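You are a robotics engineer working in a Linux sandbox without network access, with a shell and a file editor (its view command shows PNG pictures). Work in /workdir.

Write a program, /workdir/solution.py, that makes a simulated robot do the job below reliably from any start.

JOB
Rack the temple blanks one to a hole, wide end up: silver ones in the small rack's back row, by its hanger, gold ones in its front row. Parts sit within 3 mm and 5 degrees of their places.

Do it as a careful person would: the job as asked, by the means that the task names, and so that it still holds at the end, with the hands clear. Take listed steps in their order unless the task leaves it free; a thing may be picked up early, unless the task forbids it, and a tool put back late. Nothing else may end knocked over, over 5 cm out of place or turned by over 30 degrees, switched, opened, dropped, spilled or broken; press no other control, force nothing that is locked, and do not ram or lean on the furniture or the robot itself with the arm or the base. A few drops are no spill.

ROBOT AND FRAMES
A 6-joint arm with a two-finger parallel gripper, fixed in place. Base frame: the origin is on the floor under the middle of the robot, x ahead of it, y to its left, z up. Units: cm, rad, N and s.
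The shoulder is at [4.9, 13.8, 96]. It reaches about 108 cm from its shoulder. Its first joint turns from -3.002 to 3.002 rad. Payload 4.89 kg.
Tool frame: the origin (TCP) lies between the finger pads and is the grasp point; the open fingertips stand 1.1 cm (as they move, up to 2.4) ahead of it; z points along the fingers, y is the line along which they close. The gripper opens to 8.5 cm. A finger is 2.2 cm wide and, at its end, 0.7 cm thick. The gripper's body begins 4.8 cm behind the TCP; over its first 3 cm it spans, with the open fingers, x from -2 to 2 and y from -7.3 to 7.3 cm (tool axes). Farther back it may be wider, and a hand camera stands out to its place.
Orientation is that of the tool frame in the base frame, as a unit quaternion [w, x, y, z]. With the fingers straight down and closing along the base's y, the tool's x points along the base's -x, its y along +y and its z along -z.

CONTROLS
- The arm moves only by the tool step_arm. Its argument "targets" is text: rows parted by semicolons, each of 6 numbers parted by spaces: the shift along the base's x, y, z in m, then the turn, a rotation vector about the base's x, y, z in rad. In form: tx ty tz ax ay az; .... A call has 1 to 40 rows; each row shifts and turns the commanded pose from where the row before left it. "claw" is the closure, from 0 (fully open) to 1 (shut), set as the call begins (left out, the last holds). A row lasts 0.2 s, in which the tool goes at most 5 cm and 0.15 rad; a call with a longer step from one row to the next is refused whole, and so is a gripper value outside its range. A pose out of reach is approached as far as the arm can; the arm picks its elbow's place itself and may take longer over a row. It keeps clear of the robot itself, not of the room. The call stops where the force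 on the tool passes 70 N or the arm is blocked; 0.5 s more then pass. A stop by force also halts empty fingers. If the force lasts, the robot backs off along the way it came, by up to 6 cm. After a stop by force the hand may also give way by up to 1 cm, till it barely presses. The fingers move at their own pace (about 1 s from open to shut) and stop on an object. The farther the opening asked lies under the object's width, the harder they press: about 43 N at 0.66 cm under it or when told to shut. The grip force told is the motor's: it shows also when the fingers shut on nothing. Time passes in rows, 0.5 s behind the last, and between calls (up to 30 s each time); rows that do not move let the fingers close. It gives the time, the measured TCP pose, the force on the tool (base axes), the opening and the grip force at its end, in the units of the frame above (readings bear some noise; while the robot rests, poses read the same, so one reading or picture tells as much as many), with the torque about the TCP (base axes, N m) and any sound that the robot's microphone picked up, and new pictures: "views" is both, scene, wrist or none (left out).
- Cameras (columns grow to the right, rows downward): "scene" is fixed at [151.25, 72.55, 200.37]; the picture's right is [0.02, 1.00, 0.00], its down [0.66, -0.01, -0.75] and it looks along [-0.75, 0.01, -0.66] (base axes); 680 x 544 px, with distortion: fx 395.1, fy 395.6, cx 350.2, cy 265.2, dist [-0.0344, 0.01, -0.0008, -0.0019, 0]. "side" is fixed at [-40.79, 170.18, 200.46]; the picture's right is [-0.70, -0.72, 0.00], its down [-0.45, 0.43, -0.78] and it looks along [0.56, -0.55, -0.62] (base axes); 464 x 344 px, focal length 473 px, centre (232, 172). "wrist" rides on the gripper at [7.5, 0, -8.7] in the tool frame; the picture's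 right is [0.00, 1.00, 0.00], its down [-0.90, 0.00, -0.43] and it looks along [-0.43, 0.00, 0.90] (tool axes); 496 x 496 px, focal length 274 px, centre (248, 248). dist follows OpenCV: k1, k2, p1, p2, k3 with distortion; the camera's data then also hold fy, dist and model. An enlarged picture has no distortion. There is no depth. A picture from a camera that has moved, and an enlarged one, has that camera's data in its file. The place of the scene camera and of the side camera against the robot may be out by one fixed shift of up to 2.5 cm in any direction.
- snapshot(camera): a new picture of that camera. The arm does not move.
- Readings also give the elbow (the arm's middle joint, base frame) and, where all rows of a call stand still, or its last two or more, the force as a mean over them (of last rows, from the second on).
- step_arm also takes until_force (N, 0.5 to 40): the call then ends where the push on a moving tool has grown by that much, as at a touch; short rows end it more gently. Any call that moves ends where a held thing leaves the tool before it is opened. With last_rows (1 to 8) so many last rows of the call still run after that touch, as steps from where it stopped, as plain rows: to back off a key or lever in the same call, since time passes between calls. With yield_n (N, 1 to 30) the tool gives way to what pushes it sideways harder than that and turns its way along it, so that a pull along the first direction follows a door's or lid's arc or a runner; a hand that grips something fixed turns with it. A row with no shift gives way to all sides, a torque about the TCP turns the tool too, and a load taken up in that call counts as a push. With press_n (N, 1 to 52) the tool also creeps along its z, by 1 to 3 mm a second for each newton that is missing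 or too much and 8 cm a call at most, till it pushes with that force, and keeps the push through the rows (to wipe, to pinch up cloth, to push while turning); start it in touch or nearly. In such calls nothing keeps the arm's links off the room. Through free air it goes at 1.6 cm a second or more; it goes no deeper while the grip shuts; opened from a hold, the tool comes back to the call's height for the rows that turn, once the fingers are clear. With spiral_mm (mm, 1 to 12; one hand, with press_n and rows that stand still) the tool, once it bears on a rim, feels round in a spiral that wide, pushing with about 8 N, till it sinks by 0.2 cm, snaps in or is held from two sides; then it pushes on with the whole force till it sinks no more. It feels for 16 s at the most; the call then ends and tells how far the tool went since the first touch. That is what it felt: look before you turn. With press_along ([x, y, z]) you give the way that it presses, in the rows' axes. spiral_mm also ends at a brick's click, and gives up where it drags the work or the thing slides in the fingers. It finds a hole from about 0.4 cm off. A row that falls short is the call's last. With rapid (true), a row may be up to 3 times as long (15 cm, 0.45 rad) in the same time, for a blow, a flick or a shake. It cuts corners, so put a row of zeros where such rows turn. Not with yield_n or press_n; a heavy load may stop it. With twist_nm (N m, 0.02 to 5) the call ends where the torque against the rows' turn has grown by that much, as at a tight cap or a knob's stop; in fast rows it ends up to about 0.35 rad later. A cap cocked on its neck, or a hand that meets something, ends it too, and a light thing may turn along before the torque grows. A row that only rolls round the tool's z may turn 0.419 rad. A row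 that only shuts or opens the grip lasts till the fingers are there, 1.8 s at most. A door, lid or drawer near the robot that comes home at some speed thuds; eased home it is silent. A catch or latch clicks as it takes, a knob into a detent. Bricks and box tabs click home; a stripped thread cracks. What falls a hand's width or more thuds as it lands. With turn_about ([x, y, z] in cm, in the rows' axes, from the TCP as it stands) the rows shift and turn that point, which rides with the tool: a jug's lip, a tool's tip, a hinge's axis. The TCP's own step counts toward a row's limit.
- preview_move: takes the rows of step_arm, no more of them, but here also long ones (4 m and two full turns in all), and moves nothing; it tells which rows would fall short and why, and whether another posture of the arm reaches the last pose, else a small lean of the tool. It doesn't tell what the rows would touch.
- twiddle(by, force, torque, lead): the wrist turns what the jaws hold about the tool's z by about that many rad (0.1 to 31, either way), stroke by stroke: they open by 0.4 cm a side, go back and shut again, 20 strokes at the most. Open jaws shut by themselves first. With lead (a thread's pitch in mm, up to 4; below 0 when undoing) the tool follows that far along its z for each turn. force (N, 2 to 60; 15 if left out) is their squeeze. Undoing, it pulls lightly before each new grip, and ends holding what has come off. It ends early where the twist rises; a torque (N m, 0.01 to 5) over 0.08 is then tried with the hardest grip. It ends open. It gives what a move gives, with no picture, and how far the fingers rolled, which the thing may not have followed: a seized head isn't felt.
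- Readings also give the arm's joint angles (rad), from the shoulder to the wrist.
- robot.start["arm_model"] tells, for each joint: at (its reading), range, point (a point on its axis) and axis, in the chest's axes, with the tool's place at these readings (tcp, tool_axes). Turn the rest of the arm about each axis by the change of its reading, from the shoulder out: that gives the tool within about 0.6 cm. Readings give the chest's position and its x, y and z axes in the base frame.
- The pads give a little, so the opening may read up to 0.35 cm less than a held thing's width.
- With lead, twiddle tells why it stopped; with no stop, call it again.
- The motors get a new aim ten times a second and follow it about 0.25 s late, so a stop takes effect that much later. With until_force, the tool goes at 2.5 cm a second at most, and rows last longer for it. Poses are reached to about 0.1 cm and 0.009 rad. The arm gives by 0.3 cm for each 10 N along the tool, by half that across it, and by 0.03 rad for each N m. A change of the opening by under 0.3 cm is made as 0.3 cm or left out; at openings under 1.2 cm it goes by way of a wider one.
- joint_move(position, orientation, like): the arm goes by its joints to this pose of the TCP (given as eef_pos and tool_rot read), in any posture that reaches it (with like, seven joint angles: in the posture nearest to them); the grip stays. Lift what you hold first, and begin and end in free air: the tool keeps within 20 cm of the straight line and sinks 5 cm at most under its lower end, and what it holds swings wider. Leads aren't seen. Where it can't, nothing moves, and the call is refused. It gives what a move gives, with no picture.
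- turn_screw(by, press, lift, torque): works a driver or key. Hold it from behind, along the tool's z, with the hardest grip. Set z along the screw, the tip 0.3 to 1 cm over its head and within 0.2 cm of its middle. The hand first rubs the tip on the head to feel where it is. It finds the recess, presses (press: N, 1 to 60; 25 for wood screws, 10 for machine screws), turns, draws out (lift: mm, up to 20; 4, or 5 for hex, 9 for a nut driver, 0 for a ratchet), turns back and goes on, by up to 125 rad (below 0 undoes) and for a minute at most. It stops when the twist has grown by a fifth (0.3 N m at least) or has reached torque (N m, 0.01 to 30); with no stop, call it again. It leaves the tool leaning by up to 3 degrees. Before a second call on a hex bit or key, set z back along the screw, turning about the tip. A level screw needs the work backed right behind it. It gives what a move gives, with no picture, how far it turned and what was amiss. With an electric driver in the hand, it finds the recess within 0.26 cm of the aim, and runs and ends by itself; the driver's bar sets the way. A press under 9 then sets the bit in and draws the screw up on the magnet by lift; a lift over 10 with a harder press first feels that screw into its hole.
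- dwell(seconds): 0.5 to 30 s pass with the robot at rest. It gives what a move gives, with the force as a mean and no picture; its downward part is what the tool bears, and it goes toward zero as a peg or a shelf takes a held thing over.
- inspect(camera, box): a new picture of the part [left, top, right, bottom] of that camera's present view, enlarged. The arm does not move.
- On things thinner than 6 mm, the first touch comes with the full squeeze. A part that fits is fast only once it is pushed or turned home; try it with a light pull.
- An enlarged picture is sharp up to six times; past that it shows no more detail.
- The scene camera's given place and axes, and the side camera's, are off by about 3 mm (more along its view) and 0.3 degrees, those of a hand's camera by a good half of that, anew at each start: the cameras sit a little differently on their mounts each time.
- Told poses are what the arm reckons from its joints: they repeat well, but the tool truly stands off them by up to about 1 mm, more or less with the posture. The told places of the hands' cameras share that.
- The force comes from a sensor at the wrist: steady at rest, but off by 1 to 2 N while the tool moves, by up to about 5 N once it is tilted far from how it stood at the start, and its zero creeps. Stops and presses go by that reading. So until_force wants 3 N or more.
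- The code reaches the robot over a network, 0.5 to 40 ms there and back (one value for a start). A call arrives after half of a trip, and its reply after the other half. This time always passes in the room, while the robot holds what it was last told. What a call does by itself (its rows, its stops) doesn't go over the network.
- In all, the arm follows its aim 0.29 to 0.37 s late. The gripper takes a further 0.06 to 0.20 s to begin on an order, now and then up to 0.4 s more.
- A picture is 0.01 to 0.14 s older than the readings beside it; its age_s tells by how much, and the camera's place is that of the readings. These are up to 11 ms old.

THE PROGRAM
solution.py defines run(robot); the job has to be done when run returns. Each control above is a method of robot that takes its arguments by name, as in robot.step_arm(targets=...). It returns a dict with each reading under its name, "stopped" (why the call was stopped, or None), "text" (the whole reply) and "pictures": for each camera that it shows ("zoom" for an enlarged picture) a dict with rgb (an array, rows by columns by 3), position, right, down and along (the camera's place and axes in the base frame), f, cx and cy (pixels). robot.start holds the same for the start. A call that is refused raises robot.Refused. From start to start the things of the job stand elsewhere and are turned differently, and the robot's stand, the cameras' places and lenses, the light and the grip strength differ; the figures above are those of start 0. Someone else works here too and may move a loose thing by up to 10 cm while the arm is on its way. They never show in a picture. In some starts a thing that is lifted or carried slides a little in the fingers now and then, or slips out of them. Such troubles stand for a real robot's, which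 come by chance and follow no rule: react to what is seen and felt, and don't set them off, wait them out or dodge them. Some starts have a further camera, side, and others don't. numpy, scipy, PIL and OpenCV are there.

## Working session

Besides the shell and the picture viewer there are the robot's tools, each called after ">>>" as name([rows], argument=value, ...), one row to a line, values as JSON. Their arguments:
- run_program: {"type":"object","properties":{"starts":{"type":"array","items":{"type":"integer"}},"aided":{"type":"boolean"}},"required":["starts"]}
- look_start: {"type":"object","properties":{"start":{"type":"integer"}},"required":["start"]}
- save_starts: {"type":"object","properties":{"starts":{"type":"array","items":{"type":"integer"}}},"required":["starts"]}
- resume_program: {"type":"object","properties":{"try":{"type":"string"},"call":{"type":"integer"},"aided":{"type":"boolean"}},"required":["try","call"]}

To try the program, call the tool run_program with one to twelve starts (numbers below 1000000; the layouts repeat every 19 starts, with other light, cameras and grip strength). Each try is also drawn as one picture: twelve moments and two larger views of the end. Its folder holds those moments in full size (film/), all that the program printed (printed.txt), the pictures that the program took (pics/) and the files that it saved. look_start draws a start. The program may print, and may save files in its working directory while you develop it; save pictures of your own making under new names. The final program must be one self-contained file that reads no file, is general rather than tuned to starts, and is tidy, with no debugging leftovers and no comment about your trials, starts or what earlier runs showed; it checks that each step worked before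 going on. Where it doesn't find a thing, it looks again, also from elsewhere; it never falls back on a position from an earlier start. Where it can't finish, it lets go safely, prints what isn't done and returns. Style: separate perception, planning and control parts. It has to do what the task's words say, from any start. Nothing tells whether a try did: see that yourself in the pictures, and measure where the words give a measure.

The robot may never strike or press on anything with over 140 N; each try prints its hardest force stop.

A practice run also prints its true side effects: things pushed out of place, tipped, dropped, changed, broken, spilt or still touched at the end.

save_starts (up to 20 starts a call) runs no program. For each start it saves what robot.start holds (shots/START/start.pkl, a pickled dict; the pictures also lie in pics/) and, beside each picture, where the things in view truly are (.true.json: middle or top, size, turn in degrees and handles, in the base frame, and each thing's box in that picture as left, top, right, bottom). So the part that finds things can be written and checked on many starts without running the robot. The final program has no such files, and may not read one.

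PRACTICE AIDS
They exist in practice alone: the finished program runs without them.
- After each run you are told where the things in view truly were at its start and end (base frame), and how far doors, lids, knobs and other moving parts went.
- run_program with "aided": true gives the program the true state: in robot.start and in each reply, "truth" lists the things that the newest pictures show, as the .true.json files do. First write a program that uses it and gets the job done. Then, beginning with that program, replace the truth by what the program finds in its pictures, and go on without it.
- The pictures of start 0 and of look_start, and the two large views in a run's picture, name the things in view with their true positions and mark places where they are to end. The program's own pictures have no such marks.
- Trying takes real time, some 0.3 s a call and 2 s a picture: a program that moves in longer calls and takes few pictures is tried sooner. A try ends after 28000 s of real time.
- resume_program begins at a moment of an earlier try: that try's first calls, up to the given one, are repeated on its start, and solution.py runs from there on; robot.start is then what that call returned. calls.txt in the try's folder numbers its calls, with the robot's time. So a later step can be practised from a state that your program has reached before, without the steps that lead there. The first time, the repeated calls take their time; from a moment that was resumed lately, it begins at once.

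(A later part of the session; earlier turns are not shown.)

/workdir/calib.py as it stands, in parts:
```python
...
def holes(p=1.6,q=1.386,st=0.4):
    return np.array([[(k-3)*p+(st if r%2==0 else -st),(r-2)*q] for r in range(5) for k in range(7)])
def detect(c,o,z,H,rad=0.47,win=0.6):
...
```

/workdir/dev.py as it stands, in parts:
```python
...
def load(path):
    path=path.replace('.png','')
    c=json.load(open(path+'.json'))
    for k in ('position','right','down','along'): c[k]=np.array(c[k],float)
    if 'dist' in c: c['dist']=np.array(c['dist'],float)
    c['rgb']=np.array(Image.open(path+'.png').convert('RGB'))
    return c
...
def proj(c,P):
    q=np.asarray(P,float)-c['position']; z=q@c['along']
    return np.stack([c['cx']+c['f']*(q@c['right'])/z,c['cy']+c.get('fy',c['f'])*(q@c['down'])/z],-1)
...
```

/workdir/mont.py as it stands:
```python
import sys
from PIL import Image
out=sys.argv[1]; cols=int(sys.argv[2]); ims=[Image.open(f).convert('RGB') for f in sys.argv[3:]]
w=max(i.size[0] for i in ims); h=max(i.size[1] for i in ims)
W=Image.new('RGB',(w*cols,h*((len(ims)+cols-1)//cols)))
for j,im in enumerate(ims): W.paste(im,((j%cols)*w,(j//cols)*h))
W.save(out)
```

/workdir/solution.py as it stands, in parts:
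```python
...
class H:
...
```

View /workdir/tmp/a.png

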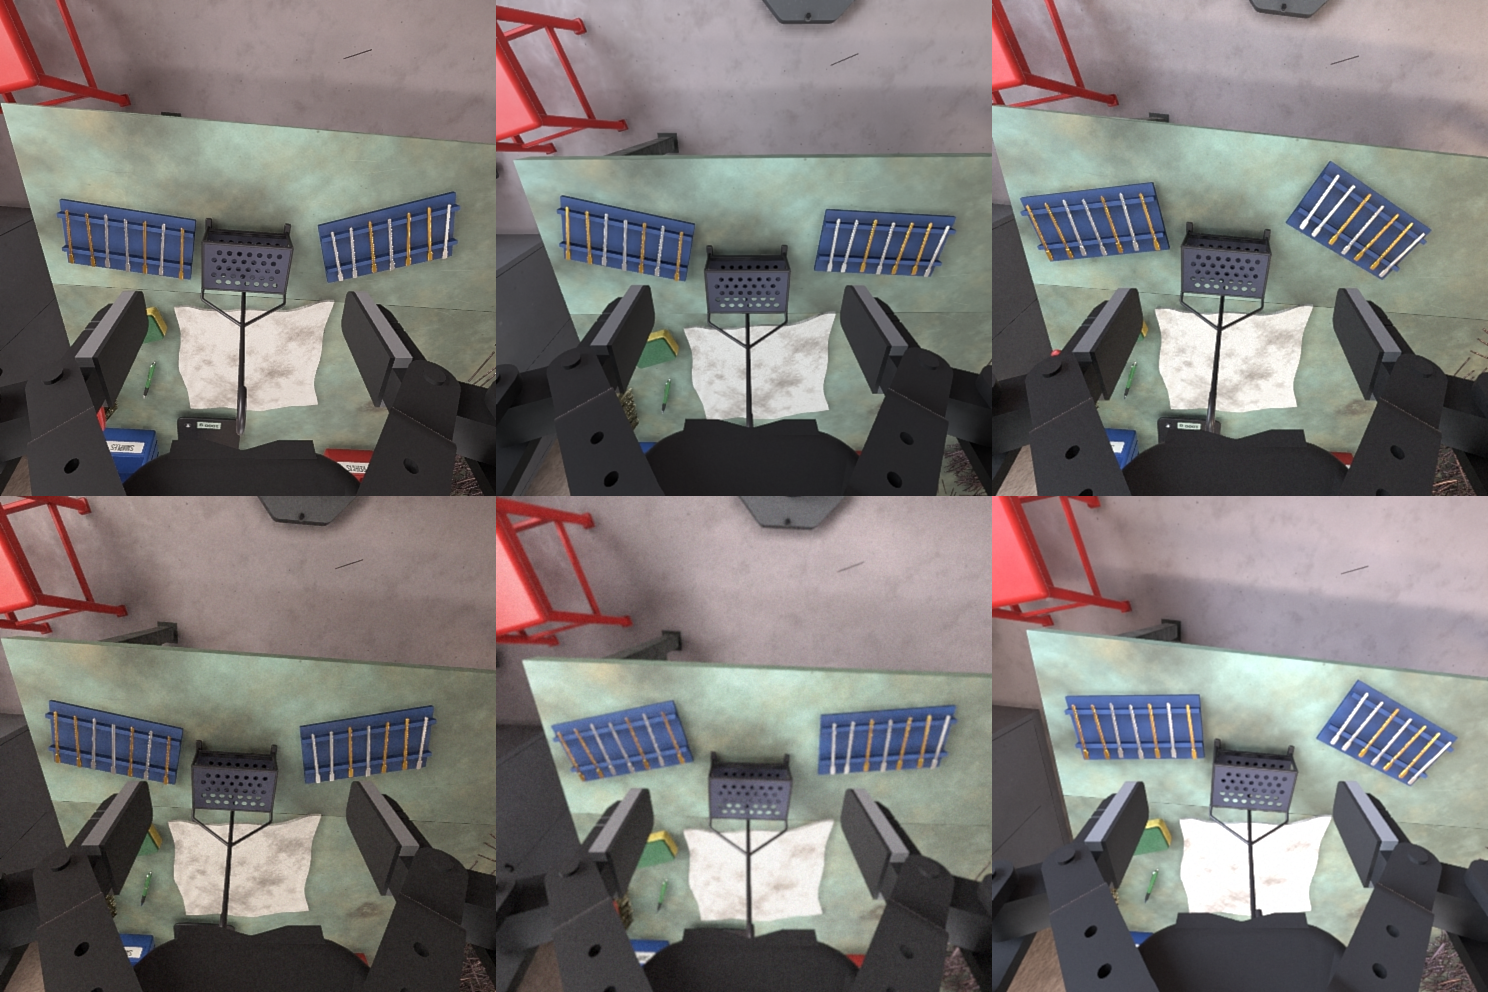

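View /workdir/tmp/b.png

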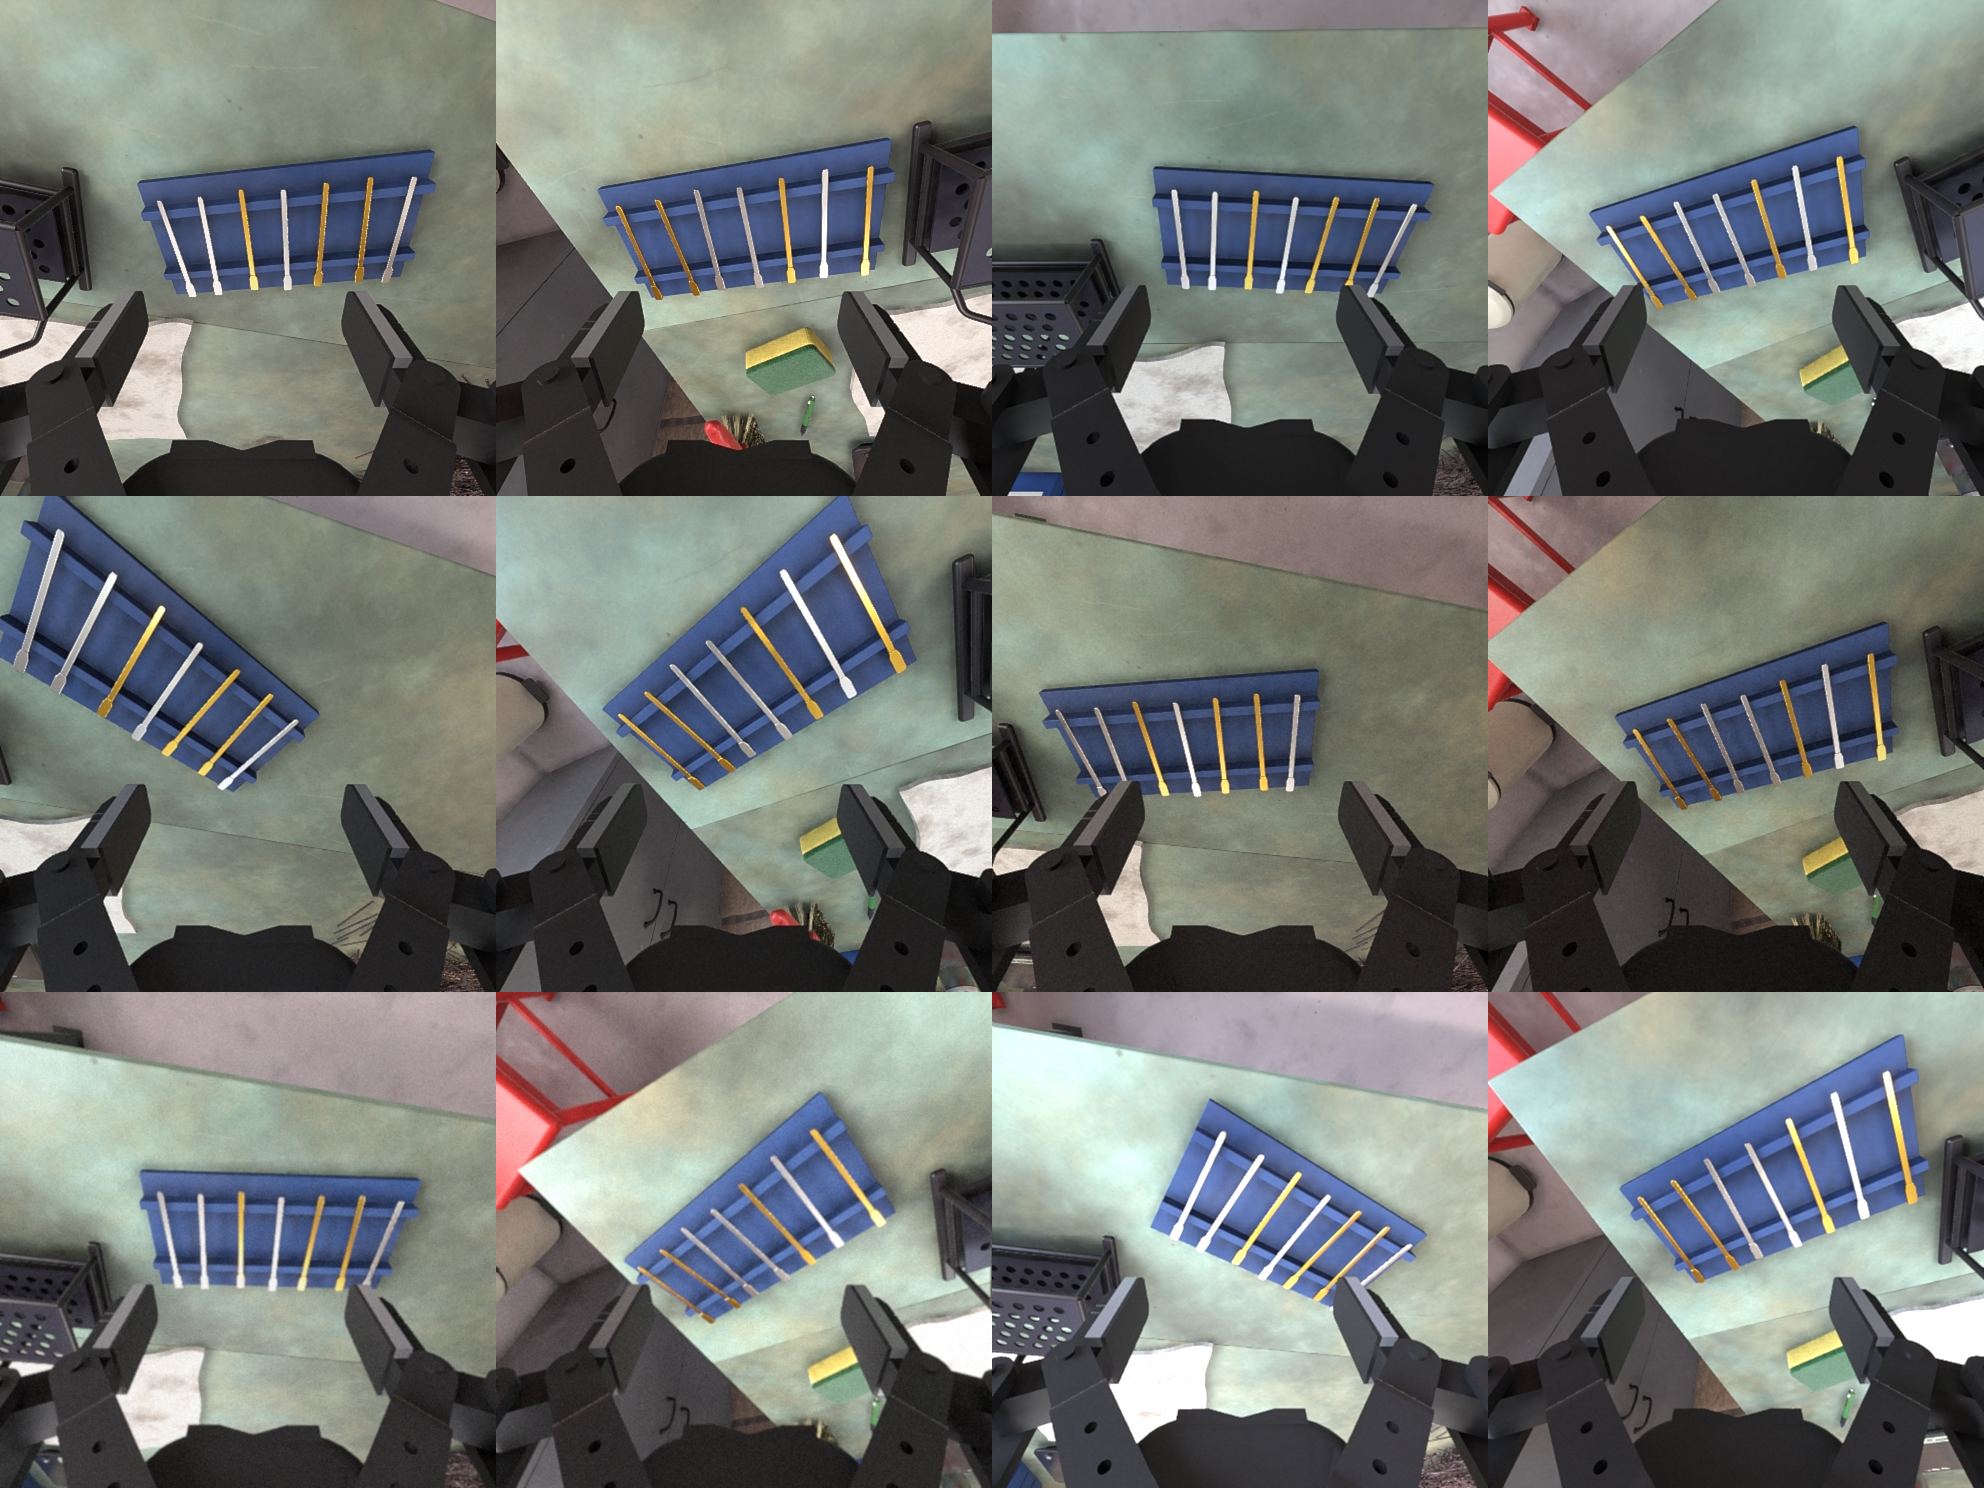

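```bash
cd /workdir; ls runs/004_start7/pics | grep png | tr '\n' ' '; ls runs/005_start7/pics | grep png| tr '\n' ' '; python mont.py tmp/a.png 4 $(ls runs/004_start7/pics/*_wrist.png | sed -n 2,13p); cat runs/004_start7/pics/018_wrist.json; python -c "
import pickle
s=pickle.load(open('shots/0/start.pkl','rb'))
print({k:(v if k!='pictures' else None) for k,v in s.items() if k!='text'})
print({k:(v if k!='rgb' else None) for k,v in s['pictures']['scene'].items()})
print({k:(v if k!='rgb' else None) for k,v in s['pictures']['wrist'].items()})
for i in range(19):
    s=pickle.load(open(f'shots/{i}/start.pkl','rb')); c=s['pictures']['wrist']
    print(i,s['chest position'],s['eef_pos'],c['f'],c['rgb'].shape,c.get('dist'),s['pictures']['scene']['position'],s['pictures']['scene']['f'],list(s['pictures']))
"
```

```text
000_scene.png 000_side.png 000_wrist.png 001_wrist.png 009_wrist.png 010_wrist.png 012_wrist.png 013_wrist.png 014_zoom.png 015_wrist.png 018_wrist.png 019_wrist.png 021_zoom.png 022_zoom.png 023_wrist.png 024_wrist.png 026_zoom.png 028_wrist.png 029_wrist.png 031_wrist.png 032_zoom.png 000_scene.png 000_side.png 000_wrist.png 003_zoom.png 006_zoom.png 008_zoom.png 011_zoom.png 013_zoom.png 015_zoom.png 018_zoom.png 020_zoom.png 022_zoom.png 029_wrist.png 031_zoom.png 071_wrist.png 103_wrist.png 107_wrist.png {"position": [42.08, 37.58, 93.85], "right": [-0.7098, 0.7044, 0.0031], "down": [-0.0013, -0.0058, 1.0], "along": [0.7045, 0.7098, 0.005], "f": 274.0, "cx": 248.0, "cy": 248.0, "age_s": 0.122}{'stopped': None, 'time': 0.0, 'eef_pos': [53.36, 17.2, 108.64], 'tool_rot': [0.0, 0.0, 1.0, 0.0], 'contact_force': [0.0, 0.0, 0.0], 'wrist_torque': [0.0, 0.0, 0.0], 'width': 8.53, 'gripper_force': 0.0, 'joint angles': [0.079, -0.005, 0.0, 1.721, 1.716, 1.571, 0.079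], 'elbow': [5.68, 0.71, 138.5], 'chest position': [-0.01, -0.01, 95.98], 'chest axes': [[1.0, 0.0, 0.0], [0.0, 1.0, 0.0], [0.0, 0.0, 1.0]], 'pictures': None, 'arm_model': {'at': [0.07906, -0.00524, 0.0, 1.72107, 1.71566, 1.57062, 0.07871], 'range': [[-2.96706, 2.96706], [-1.65806, 1.95477], [0.0, 0.0], [0.03491, 2.86234], [-1.15192, 4.76475], [-2.96706, 2.96706], [-3.05433, 3.05433]], 'point': [[6.0, 0.0, 0.0], [4.91, 13.76, 0.0], [4.91, 13.76, 0.0], [5.72, 0.68, 42.5], [44.39, 3.74, 36.83], [43.39, 16.4, 36.83], [53.35, 17.19, 26.83]], 'axis': [[0.0, 0.0, 1.0], [-0.0789, 0.9969, 0.0], [0.0, 0.0, 0.0], [-0.0789, 0.9969, 0.0], [0.0789, -0.9969, 0.0], [-0.9969, -0.0789, 0.0002], [-0.0002, 0.0001, -1.0]], 'slides': [False, False, False, False, False, False, False], 'tcp': [53.35, 17.19, 12.63], 'tool_axes': [[-1.0, -0.0002, 0.0002], [-0.0002, 1.0, 0.0001], [-0.0002, 0.0001, -1.0]]}}
{'position': array([151.25,  72.55, 200.37]), 'right': array([0.0177, 0.9998, 0.    ]), 'down': array([ 0.6569, -0.0117, -0.7539]), 'along': array([-0.7538,  0.0134, -0.657 ]), 'f': 395.1, 'cx': 350.2, 'cy': 265.2, 'fy': 395.6, 'dist': array([-0.0344,  0.01  , -0.0008, -0.0019,  0.    ]), 'model': 'radial', 'age_s': 0.129, 'rgb': None}
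{'position': array([ 45.85,  17.14, 117.46]), 'right': array([4.e-04, 1.e+00, 5.e-04]), 'down': array([ 9.029e-01, -5.000e-04,  4.298e-01]), 'along': array([ 4.298e-01,  3.000e-04, -9.029e-01]), 'f': 274.0, 'cx': 248.0, 'cy': 248.0, 'age_s': 0.13, 'rgb': None}
0 [-0.01, -0.01, 95.98] [53.36, 17.2, 108.64] 274.0 (496, 496, 3) None [151.25  72.55 200.37] 395.1 ['scene', 'wrist', 'side']
1 [-0.01, 0.01, 95.99] [20.64, 42.03, 110.49] 274.0 (496, 496, 3) None [125.06 135.85 202.11] 440.1 ['scene', 'wrist', 'side']
2 [-0.0, -0.01, 96.0] [37.66, 29.79, 113.34] 274.0 (496, 496, 3) None [104.52   3.28 213.83] 311.1 ['scene', 'wrist', 'side']
3 [0.0, 0.01, 96.0] [22.65, 38.72, 114.77] 274.0 (496, 496, 3) None [114.85 155.34 198.82] 412.4 ['scene', 'wrist', 'side']
4 [0.01, -0.0, 95.99] [61.97, 8.24, 114.26] 274.0 (496, 496, 3) None [108.08  29.31 216.01] 320.6 ['scene', 'wrist', 'side']
5 [-0.01, 0.02, 96.0] [33.32, 36.48, 111.55] 274.0 (496, 496, 3) None [ 96.46 176.31 207.95] 394.0 ['scene', 'wrist', 'side']
6 [0.0, 0.01, 95.99] [5.26, 51.22, 107.27] 274.0 (496, 496, 3) None [101.41   4.01 197.42] 320.9 ['scene', 'wrist', 'side']
7 [0.01, 0.0, 96.0] [47.5, 37.56, 109.08] 274.0 (496, 496, 3) None [ 97.89 177.37 195.15] 407.0 ['scene', 'wrist', 'side']
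8 [-0.01, 0.0, 95.99] [57.22, 29.27, 108.78] 274.0 (496, 496, 3) None [-58.98 141.19 211.12] 558.9 ['scene', 'wrist', 'side']
9 [0.01, 0.01, 95.99] [43.27, 38.15, 110.43] 274.0 (496, 496, 3) None [ 29.8  200.99 196.67] 435.1 ['scene', 'wrist', 'side']
10 [-0.01, 0.01, 96.0] [56.34, 14.82, 106.27] 274.0 (496, 496, 3) None [135.09 100.31 207.8 ] 454.7 ['scene', 'wrist', 'side']
11 [-0.0, 0.0, 96.0] [20.07, 53.88, 110.08] 274.0 (496, 496, 3) None [ 67.75  14.67 231.52] 329.1 ['scene', 'wrist', 'side']
12 [-0.0, -0.0, 96.0] [25.9, 52.53, 112.61] 274.0 (496, 496, 3) None [111.67 129.04 222.77] 445.1 ['scene', 'wrist', 'side']
13 [-0.0, -0.01, 96.02] [61.76, 9.2, 107.44] 274.0 (496, 496, 3) None [-53.14 112.57 232.2 ] 472.0 ['scene', 'wrist', 'side']
14 [-0.01, -0.01, 95.97] [43.27, 24.21, 105.33] 274.0 (496, 496, 3) None [128.97  31.81 202.49] 338.9 ['scene', 'wrist', 'side']
15 [0.0, 0.0, 96.0] [49.71, 31.91, 108.65] 274.0 (496, 496, 3) None [128.97  90.99 212.73] 430.4 ['scene', 'wrist', 'side']
16 [0.01, -0.01, 95.98] [6.66, 50.8, 110.16] 274.0 (496, 496, 3) None [143.93 -12.91 202.76] 438.3 ['scene', 'wrist', 'side']
17 [-0.02, -0.0, 96.02] [11.99, 54.75, 114.26] 274.0 (496, 496, 3) None [-86.42 125.12 201.81] 471.5 ['scene', 'wrist', 'side']
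18 [-0.01, 0.0, 95.99] [46.01, 30.47, 106.79] 274.0 (496, 496, 3) None [-40.12 158.17 221.91] 481.2 ['scene', 'wrist', 'side']
```

View /workdir/tmp/a.png

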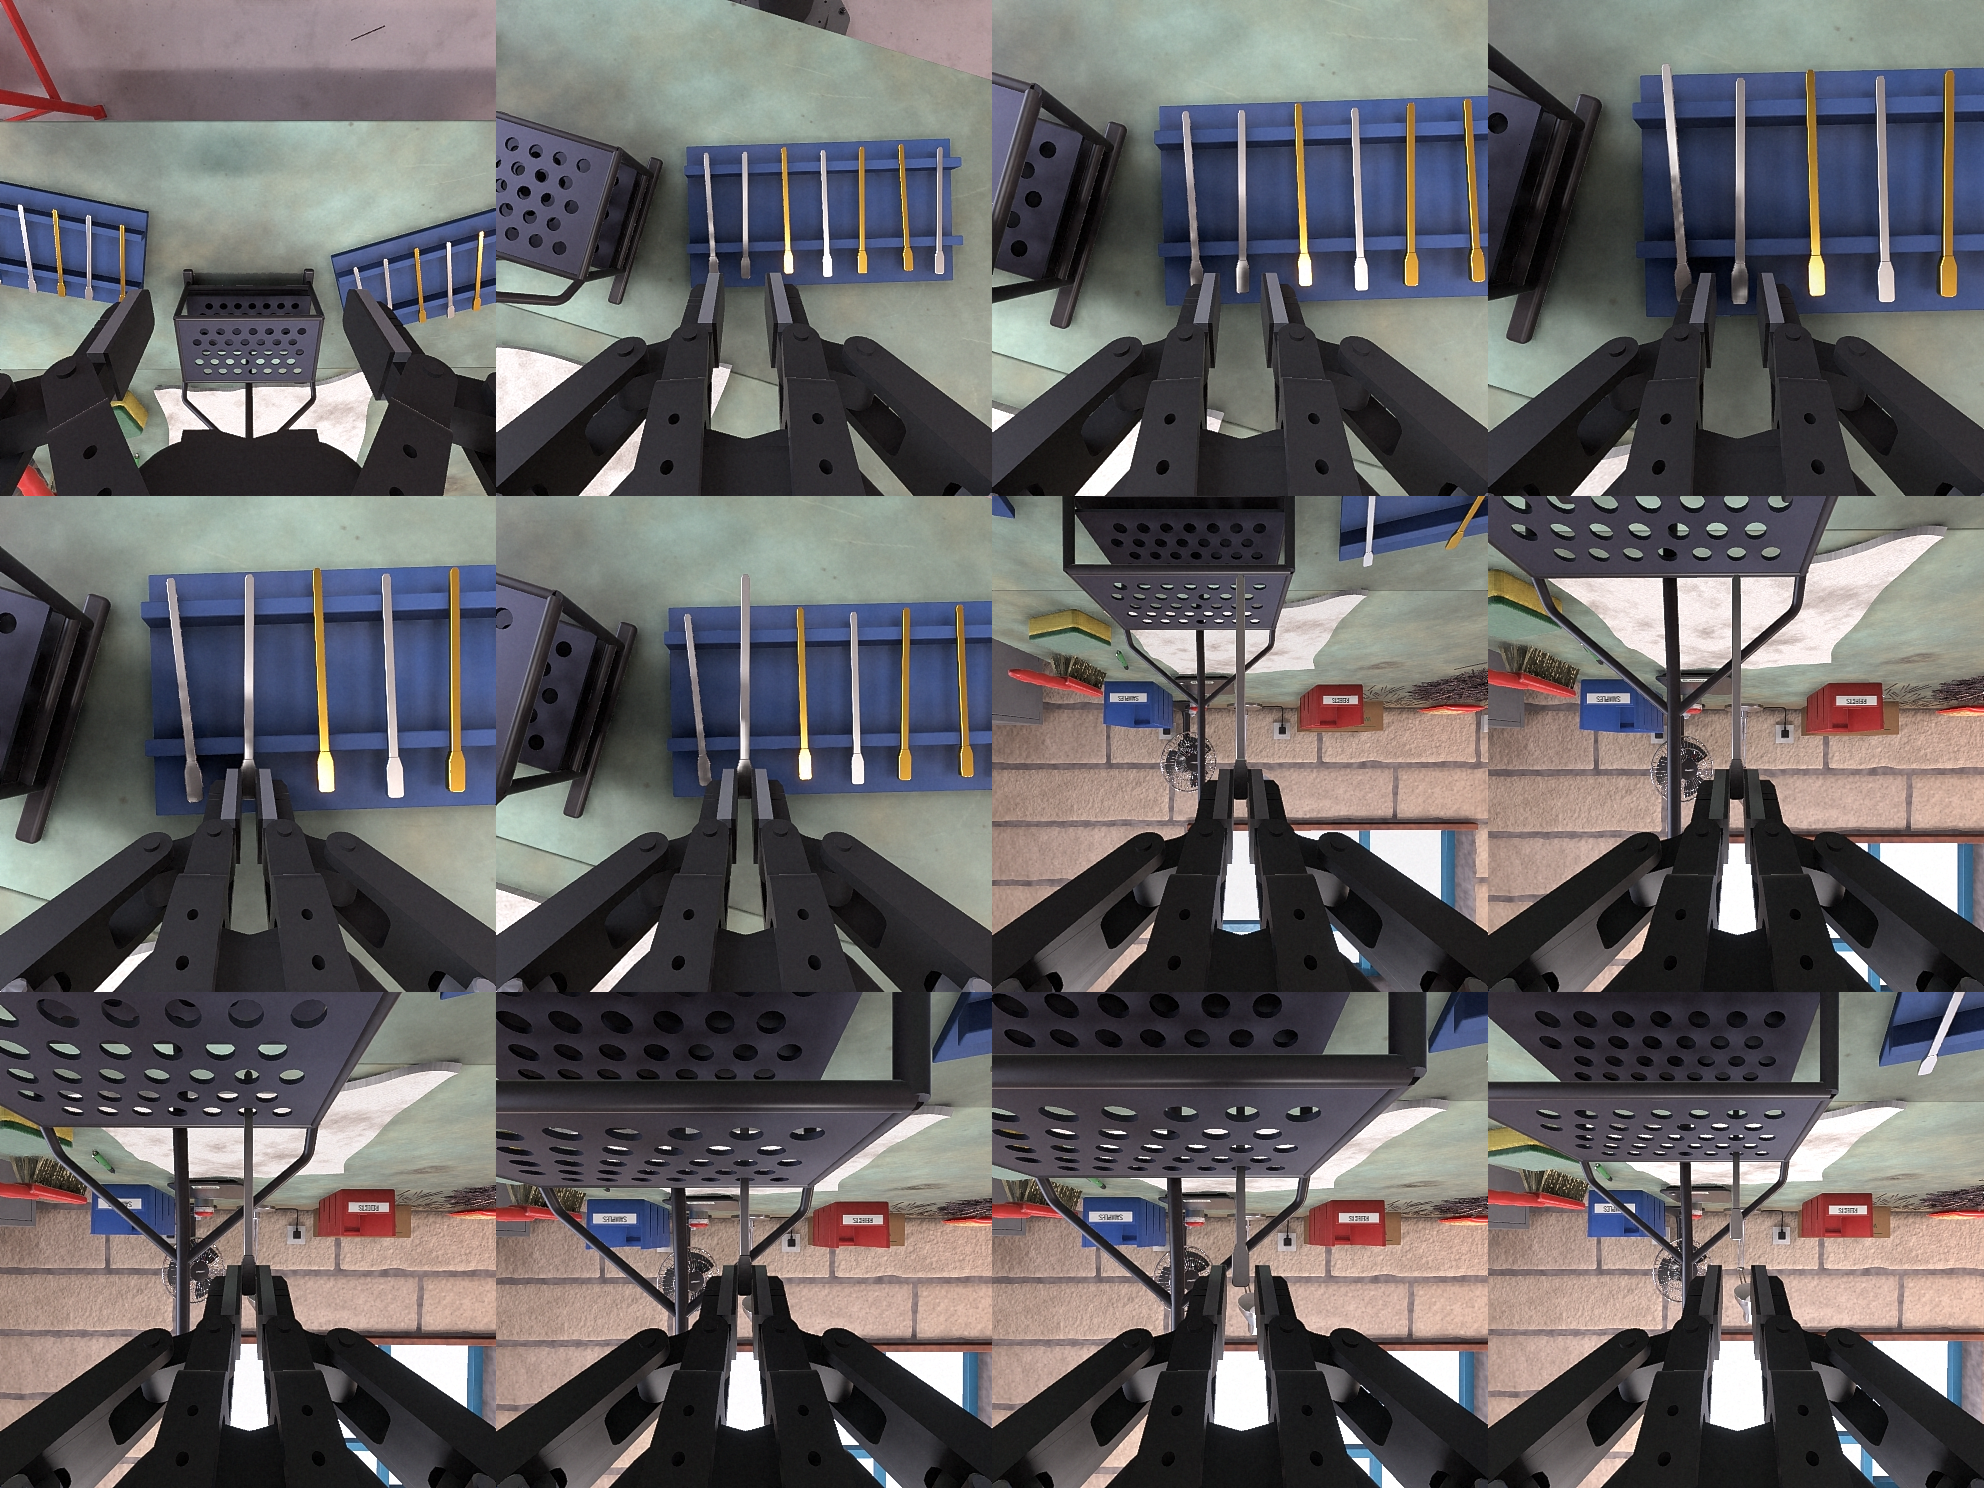

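```bash
cd /workdir; cat > ov.py <<'E'
from calib import *
import sys
def fit(c,o,z=83.2,H=holes()):
    for it in range(2):
        d,im,D=detect(c,o,z,H)
        idx=[i for i,_,_ in d]; uv=np.array([u for _,u,_ in d])
        def res(x):
            h=H[idx]; P=o+Z*x[2]+np.outer(x[0]+h[:,0],l)+np.outer(x[1]+h[:,1],f)
            return (proj(c,P)-uv).ravel()
        a=least_squares(res,[0,0,z],loss='soft_l1',f_scale=0.5)
        o=o+l*a.x[0]+f*a.x[1]; z=a.x[2]
    return o+Z*z
o=np.array([60.6,50.7,0])-0.7*f
M=[[(-7.1,4.2,0),(-7.1,4.2,1.4),(0,5.25,7.1),(7.1,4.2,1.4),(7.1,4.2,0)],[(0,5.25,-5),(0,5.25,21),(0.6,5.25,22.6),(2,5.25,23.2),(3.4,5.25,22.6),(4,5.25,21)],[(-7.1,4.2,0),(7.1,4.2,0),(7.1,-4.2,0),(-7.1,-4.2,0),(-7.1,4.2,0)],[(-7.1,-6.5,-7),(-7.1,6.5,-7)],[(7.1,-6.5,-7),(7.1,6.5,-7)]]
out=[]
for p in sorted(glob.glob('runs/005_start7/pics/*zoom.png'))[:7]+['runs/004_start7/pics/018_wrist','runs/004_start7/pics/001_wrist']:
    c=load(p); O=fit(c,o); print(p,O,c['rgb'].shape,c['f'],c['position'])
    im=np.clip(255*(c['rgb']/255.)**0.6,0,255).astype(np.uint8)
    for pl in M:
        P=O+np.array(pl)@np.array([l,f,Z]); uv=proj(c,P)
        cv2.polylines(im,[np.round((uv-.5)*8).astype(np.int32)],False,(255,0,0),1,cv2.LINE_AA,3)
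    out.append(cv2.resize(im,(640,640*im.shape[0]//im.shape[1])))
for i,im in enumerate(out): Image.fromarray(im).save(f'tmp/o{i}.png')
E
python ov.py; python mont.py tmp/a.png 3 tmp/o?.png
```

```text
runs/005_start7/pics/003_zoom.png [60.036 50.302 83.073] (496, 496, 3) 566.3 [ 51.7   41.92 105.  ]
runs/005_start7/pics/006_zoom.png [60.046 50.323 83.105] (496, 496, 3) 566.3 [ 58.87  37.57 103.07]
runs/005_start7/pics/008_zoom.png [60.185 50.599 83.07 ] (496, 496, 3) 566.3 [ 47.53  48.82 103.07]
runs/005_start7/pics/011_zoom.png [60.166 50.629 83.069] (496, 496, 3) 566.3 [50.41 40.46 97.1 ]
runs/005_start7/pics/013_zoom.png [60.201 50.653 83.06 ] (496, 496, 3) 566.3 [46.1 36.3 92. ]
runs/005_start7/pics/015_zoom.png [60.195 50.642 83.067] (496, 496, 3) 566.3 [43.37 46.16 95.05]
runs/005_start7/pics/018_zoom.png [60.18  50.635 83.119] (496, 496, 3) 566.3 [56.05 33.4  95.11]
runs/004_start7/pics/018_wrist [60.098 50.326 83.071] (496, 496, 3) 274.0 [42.08 37.58 93.85]
runs/004_start7/pics/001_wrist [60.054 50.311 83.077] (496, 496, 3) 274.0 [ 44.79  34.81 103.89]
```

View /workdir/tmp/a.png

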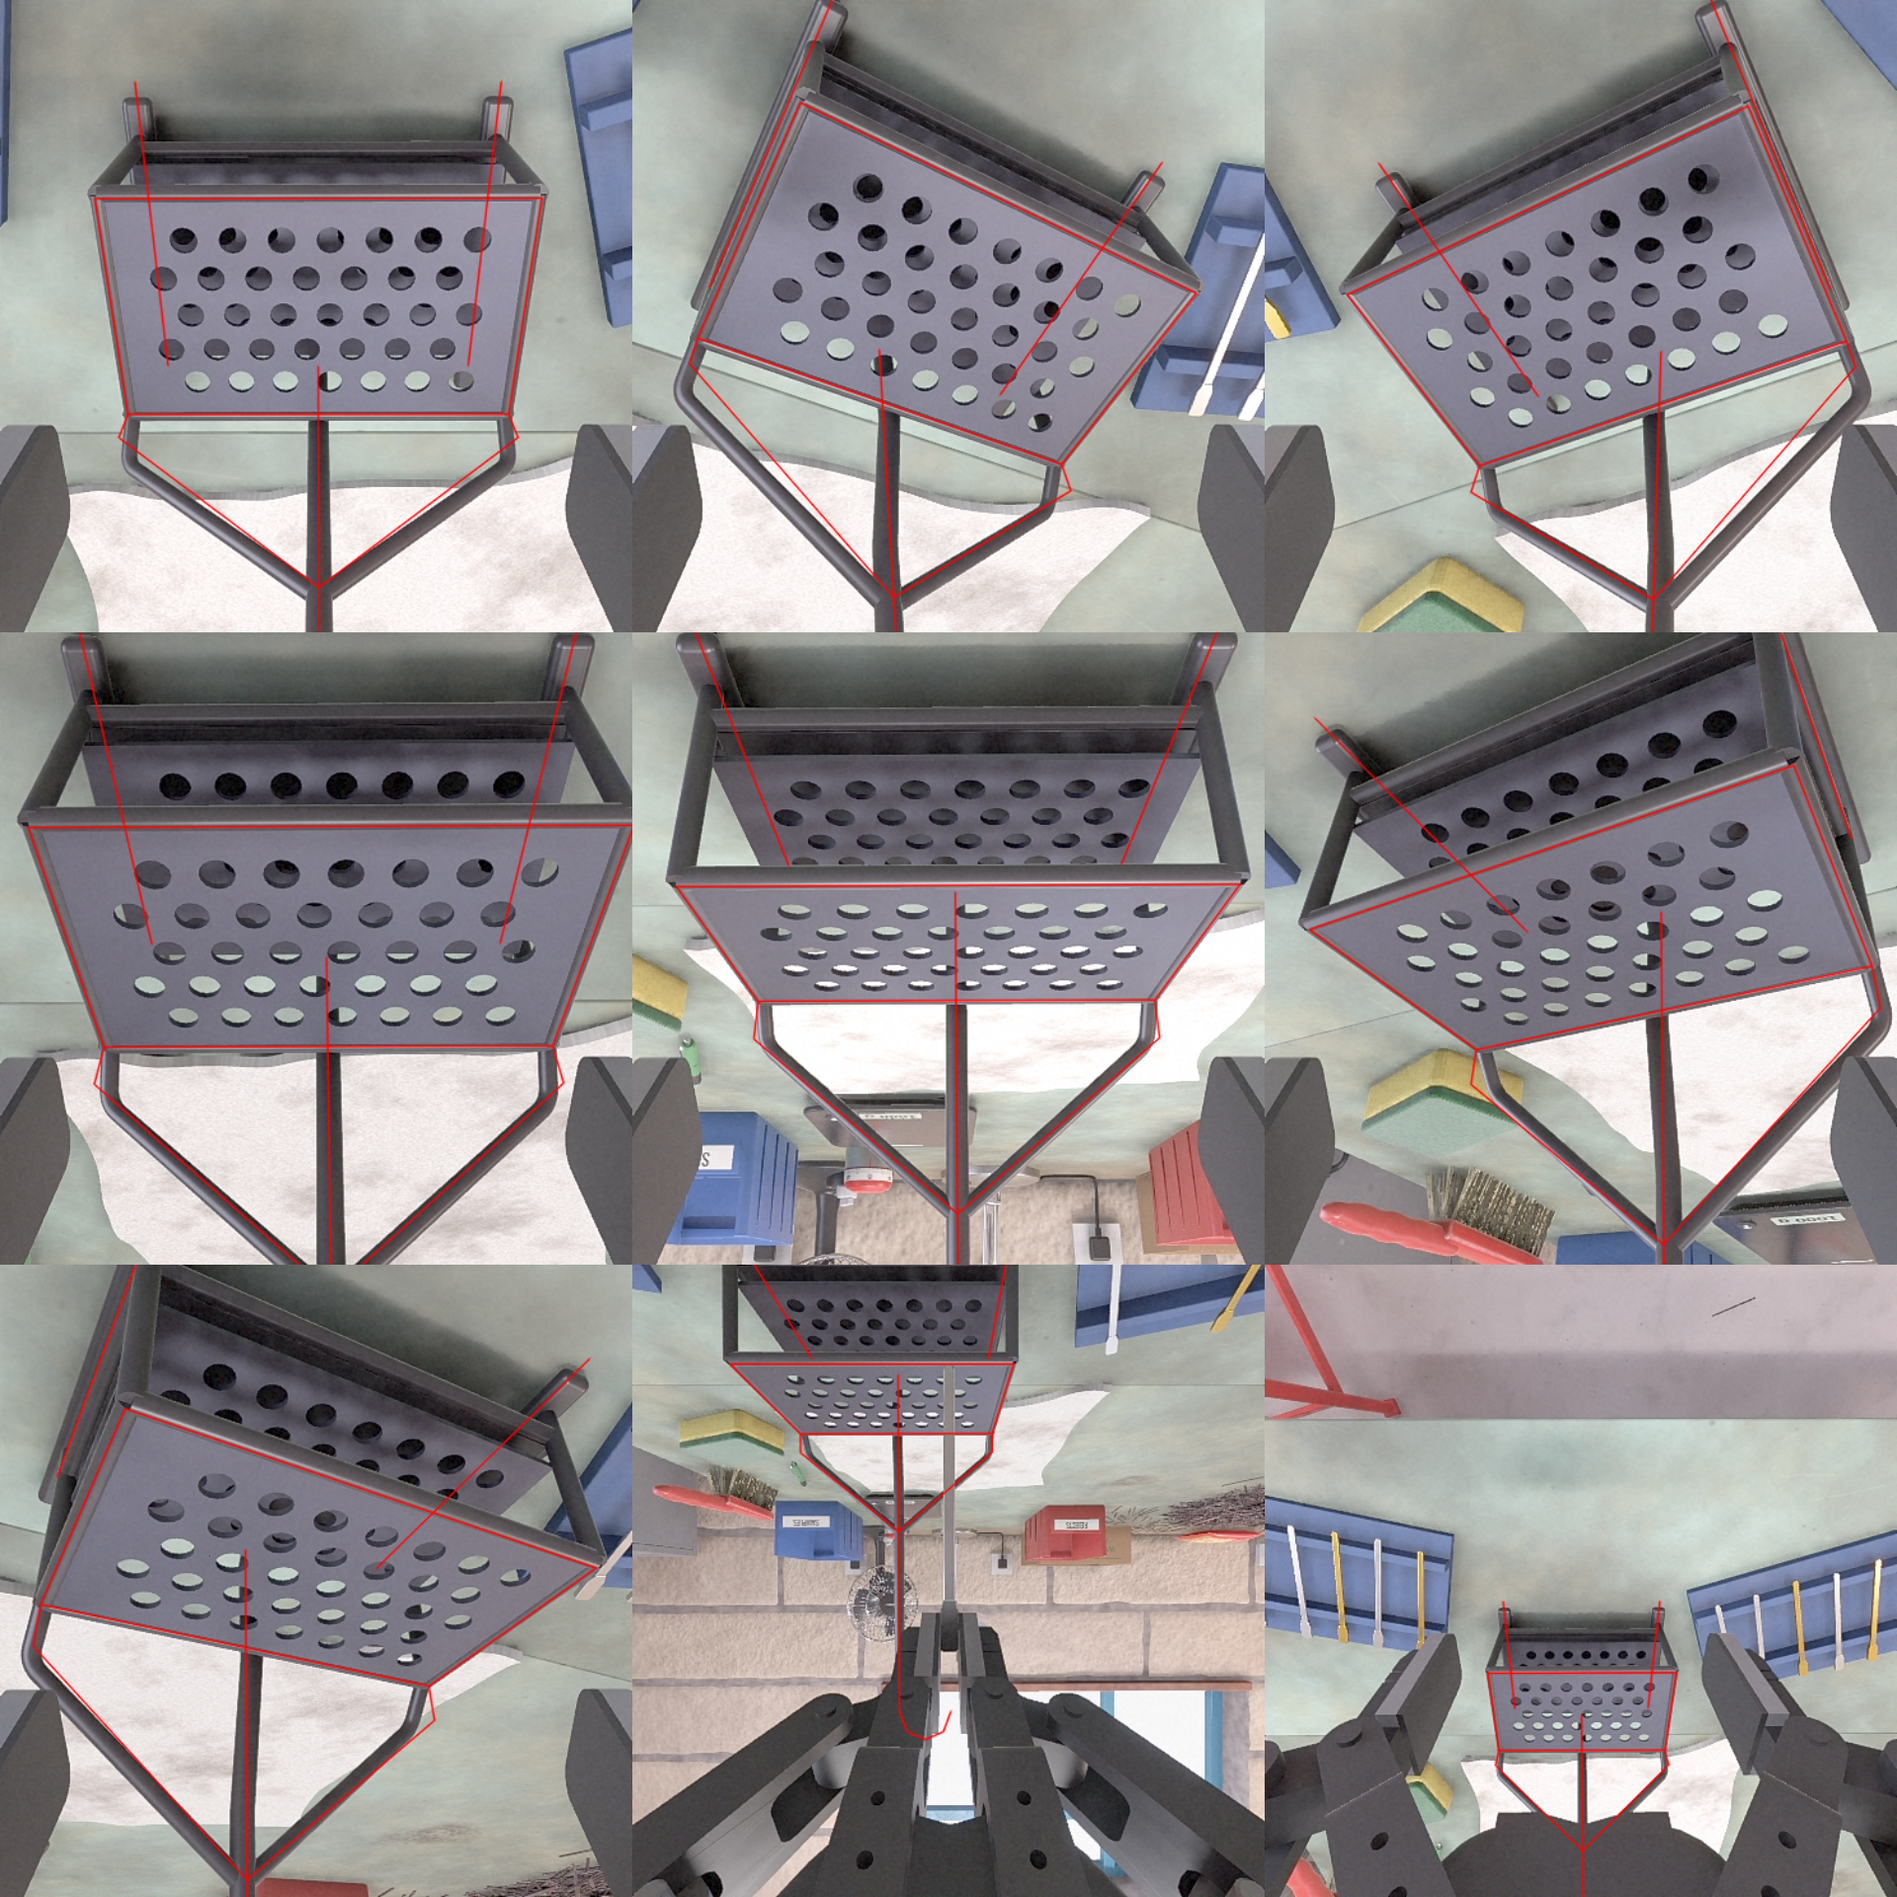

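```bash
cd /workdir; python - <<'E'
from dev import *
import json
ims=[]
for s in (7,2,4,9,16,8,13,11):
    for cam in ('scene',):
        t=json.load(open(f'shots/{s}/pics/000_{cam}.true.json'))
        t=t if isinstance(t,list) else t.get('things',t)
        r=[x for x in t if 'rack' in x['name']]
        print(s,r[:2])
        im=Image.open(f'shots/{s}/pics/000_{cam}.png').convert('RGB')
        if r:
            b=r[0]['box']; cx,cy=(b[0]+b[2])/2,(b[1]+b[3])/2
            ims.append(im.crop((cx-50,cy-50,cx+50,cy+50)).resize((480,480),Image.BICUBIC))
for i,im in enumerate(ims): im.save(f'tmp/h{i}.png')
E
ls tmp/h?.png; python mont.py tmp/a.png 4 tmp/h?.png runs/004_start7/pics/0{21,22,26,32}_zoom.png
```

```text
7 [{'name': 'small coating rack', 'centre': [60.6, 50.7, 91.2], 'size': [15.2, 13.5, 30.5], 'yaw': -45.0, 'tilt': 0, 'foot_top_z': [76.0, 106.5], 'box': [138, 314, 192, 386]}]
2 []
4 []
9 [{'name': 'small coating rack', 'centre': [64.2, 47.2, 91.2], 'size': [15.2, 13.5, 30.5], 'yaw': -45.0, 'tilt': 0, 'foot_top_z': [76.0, 106.5], 'box': [116, 268, 174, 342]}]
16 []
8 [{'name': 'small coating rack', 'centre': [78.3, 54.3, 91.2], 'size': [15.2, 13.5, 30.5], 'yaw': -45.0, 'tilt': 0, 'foot_top_z': [76.0, 106.5], 'box': [465, 185, 513, 275]}]
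13 [{'name': 'small coating rack', 'centre': [67.7, 43.7, 91.2], 'size': [15.2, 13.5, 30.5], 'yaw': -45.0, 'tilt': 0, 'foot_top_z': [76.0, 106.5], 'box': [472, 150, 520, 227]}]
11 []
tmp/h0.png
tmp/h1.png
tmp/h2.png
tmp/h3.png
```

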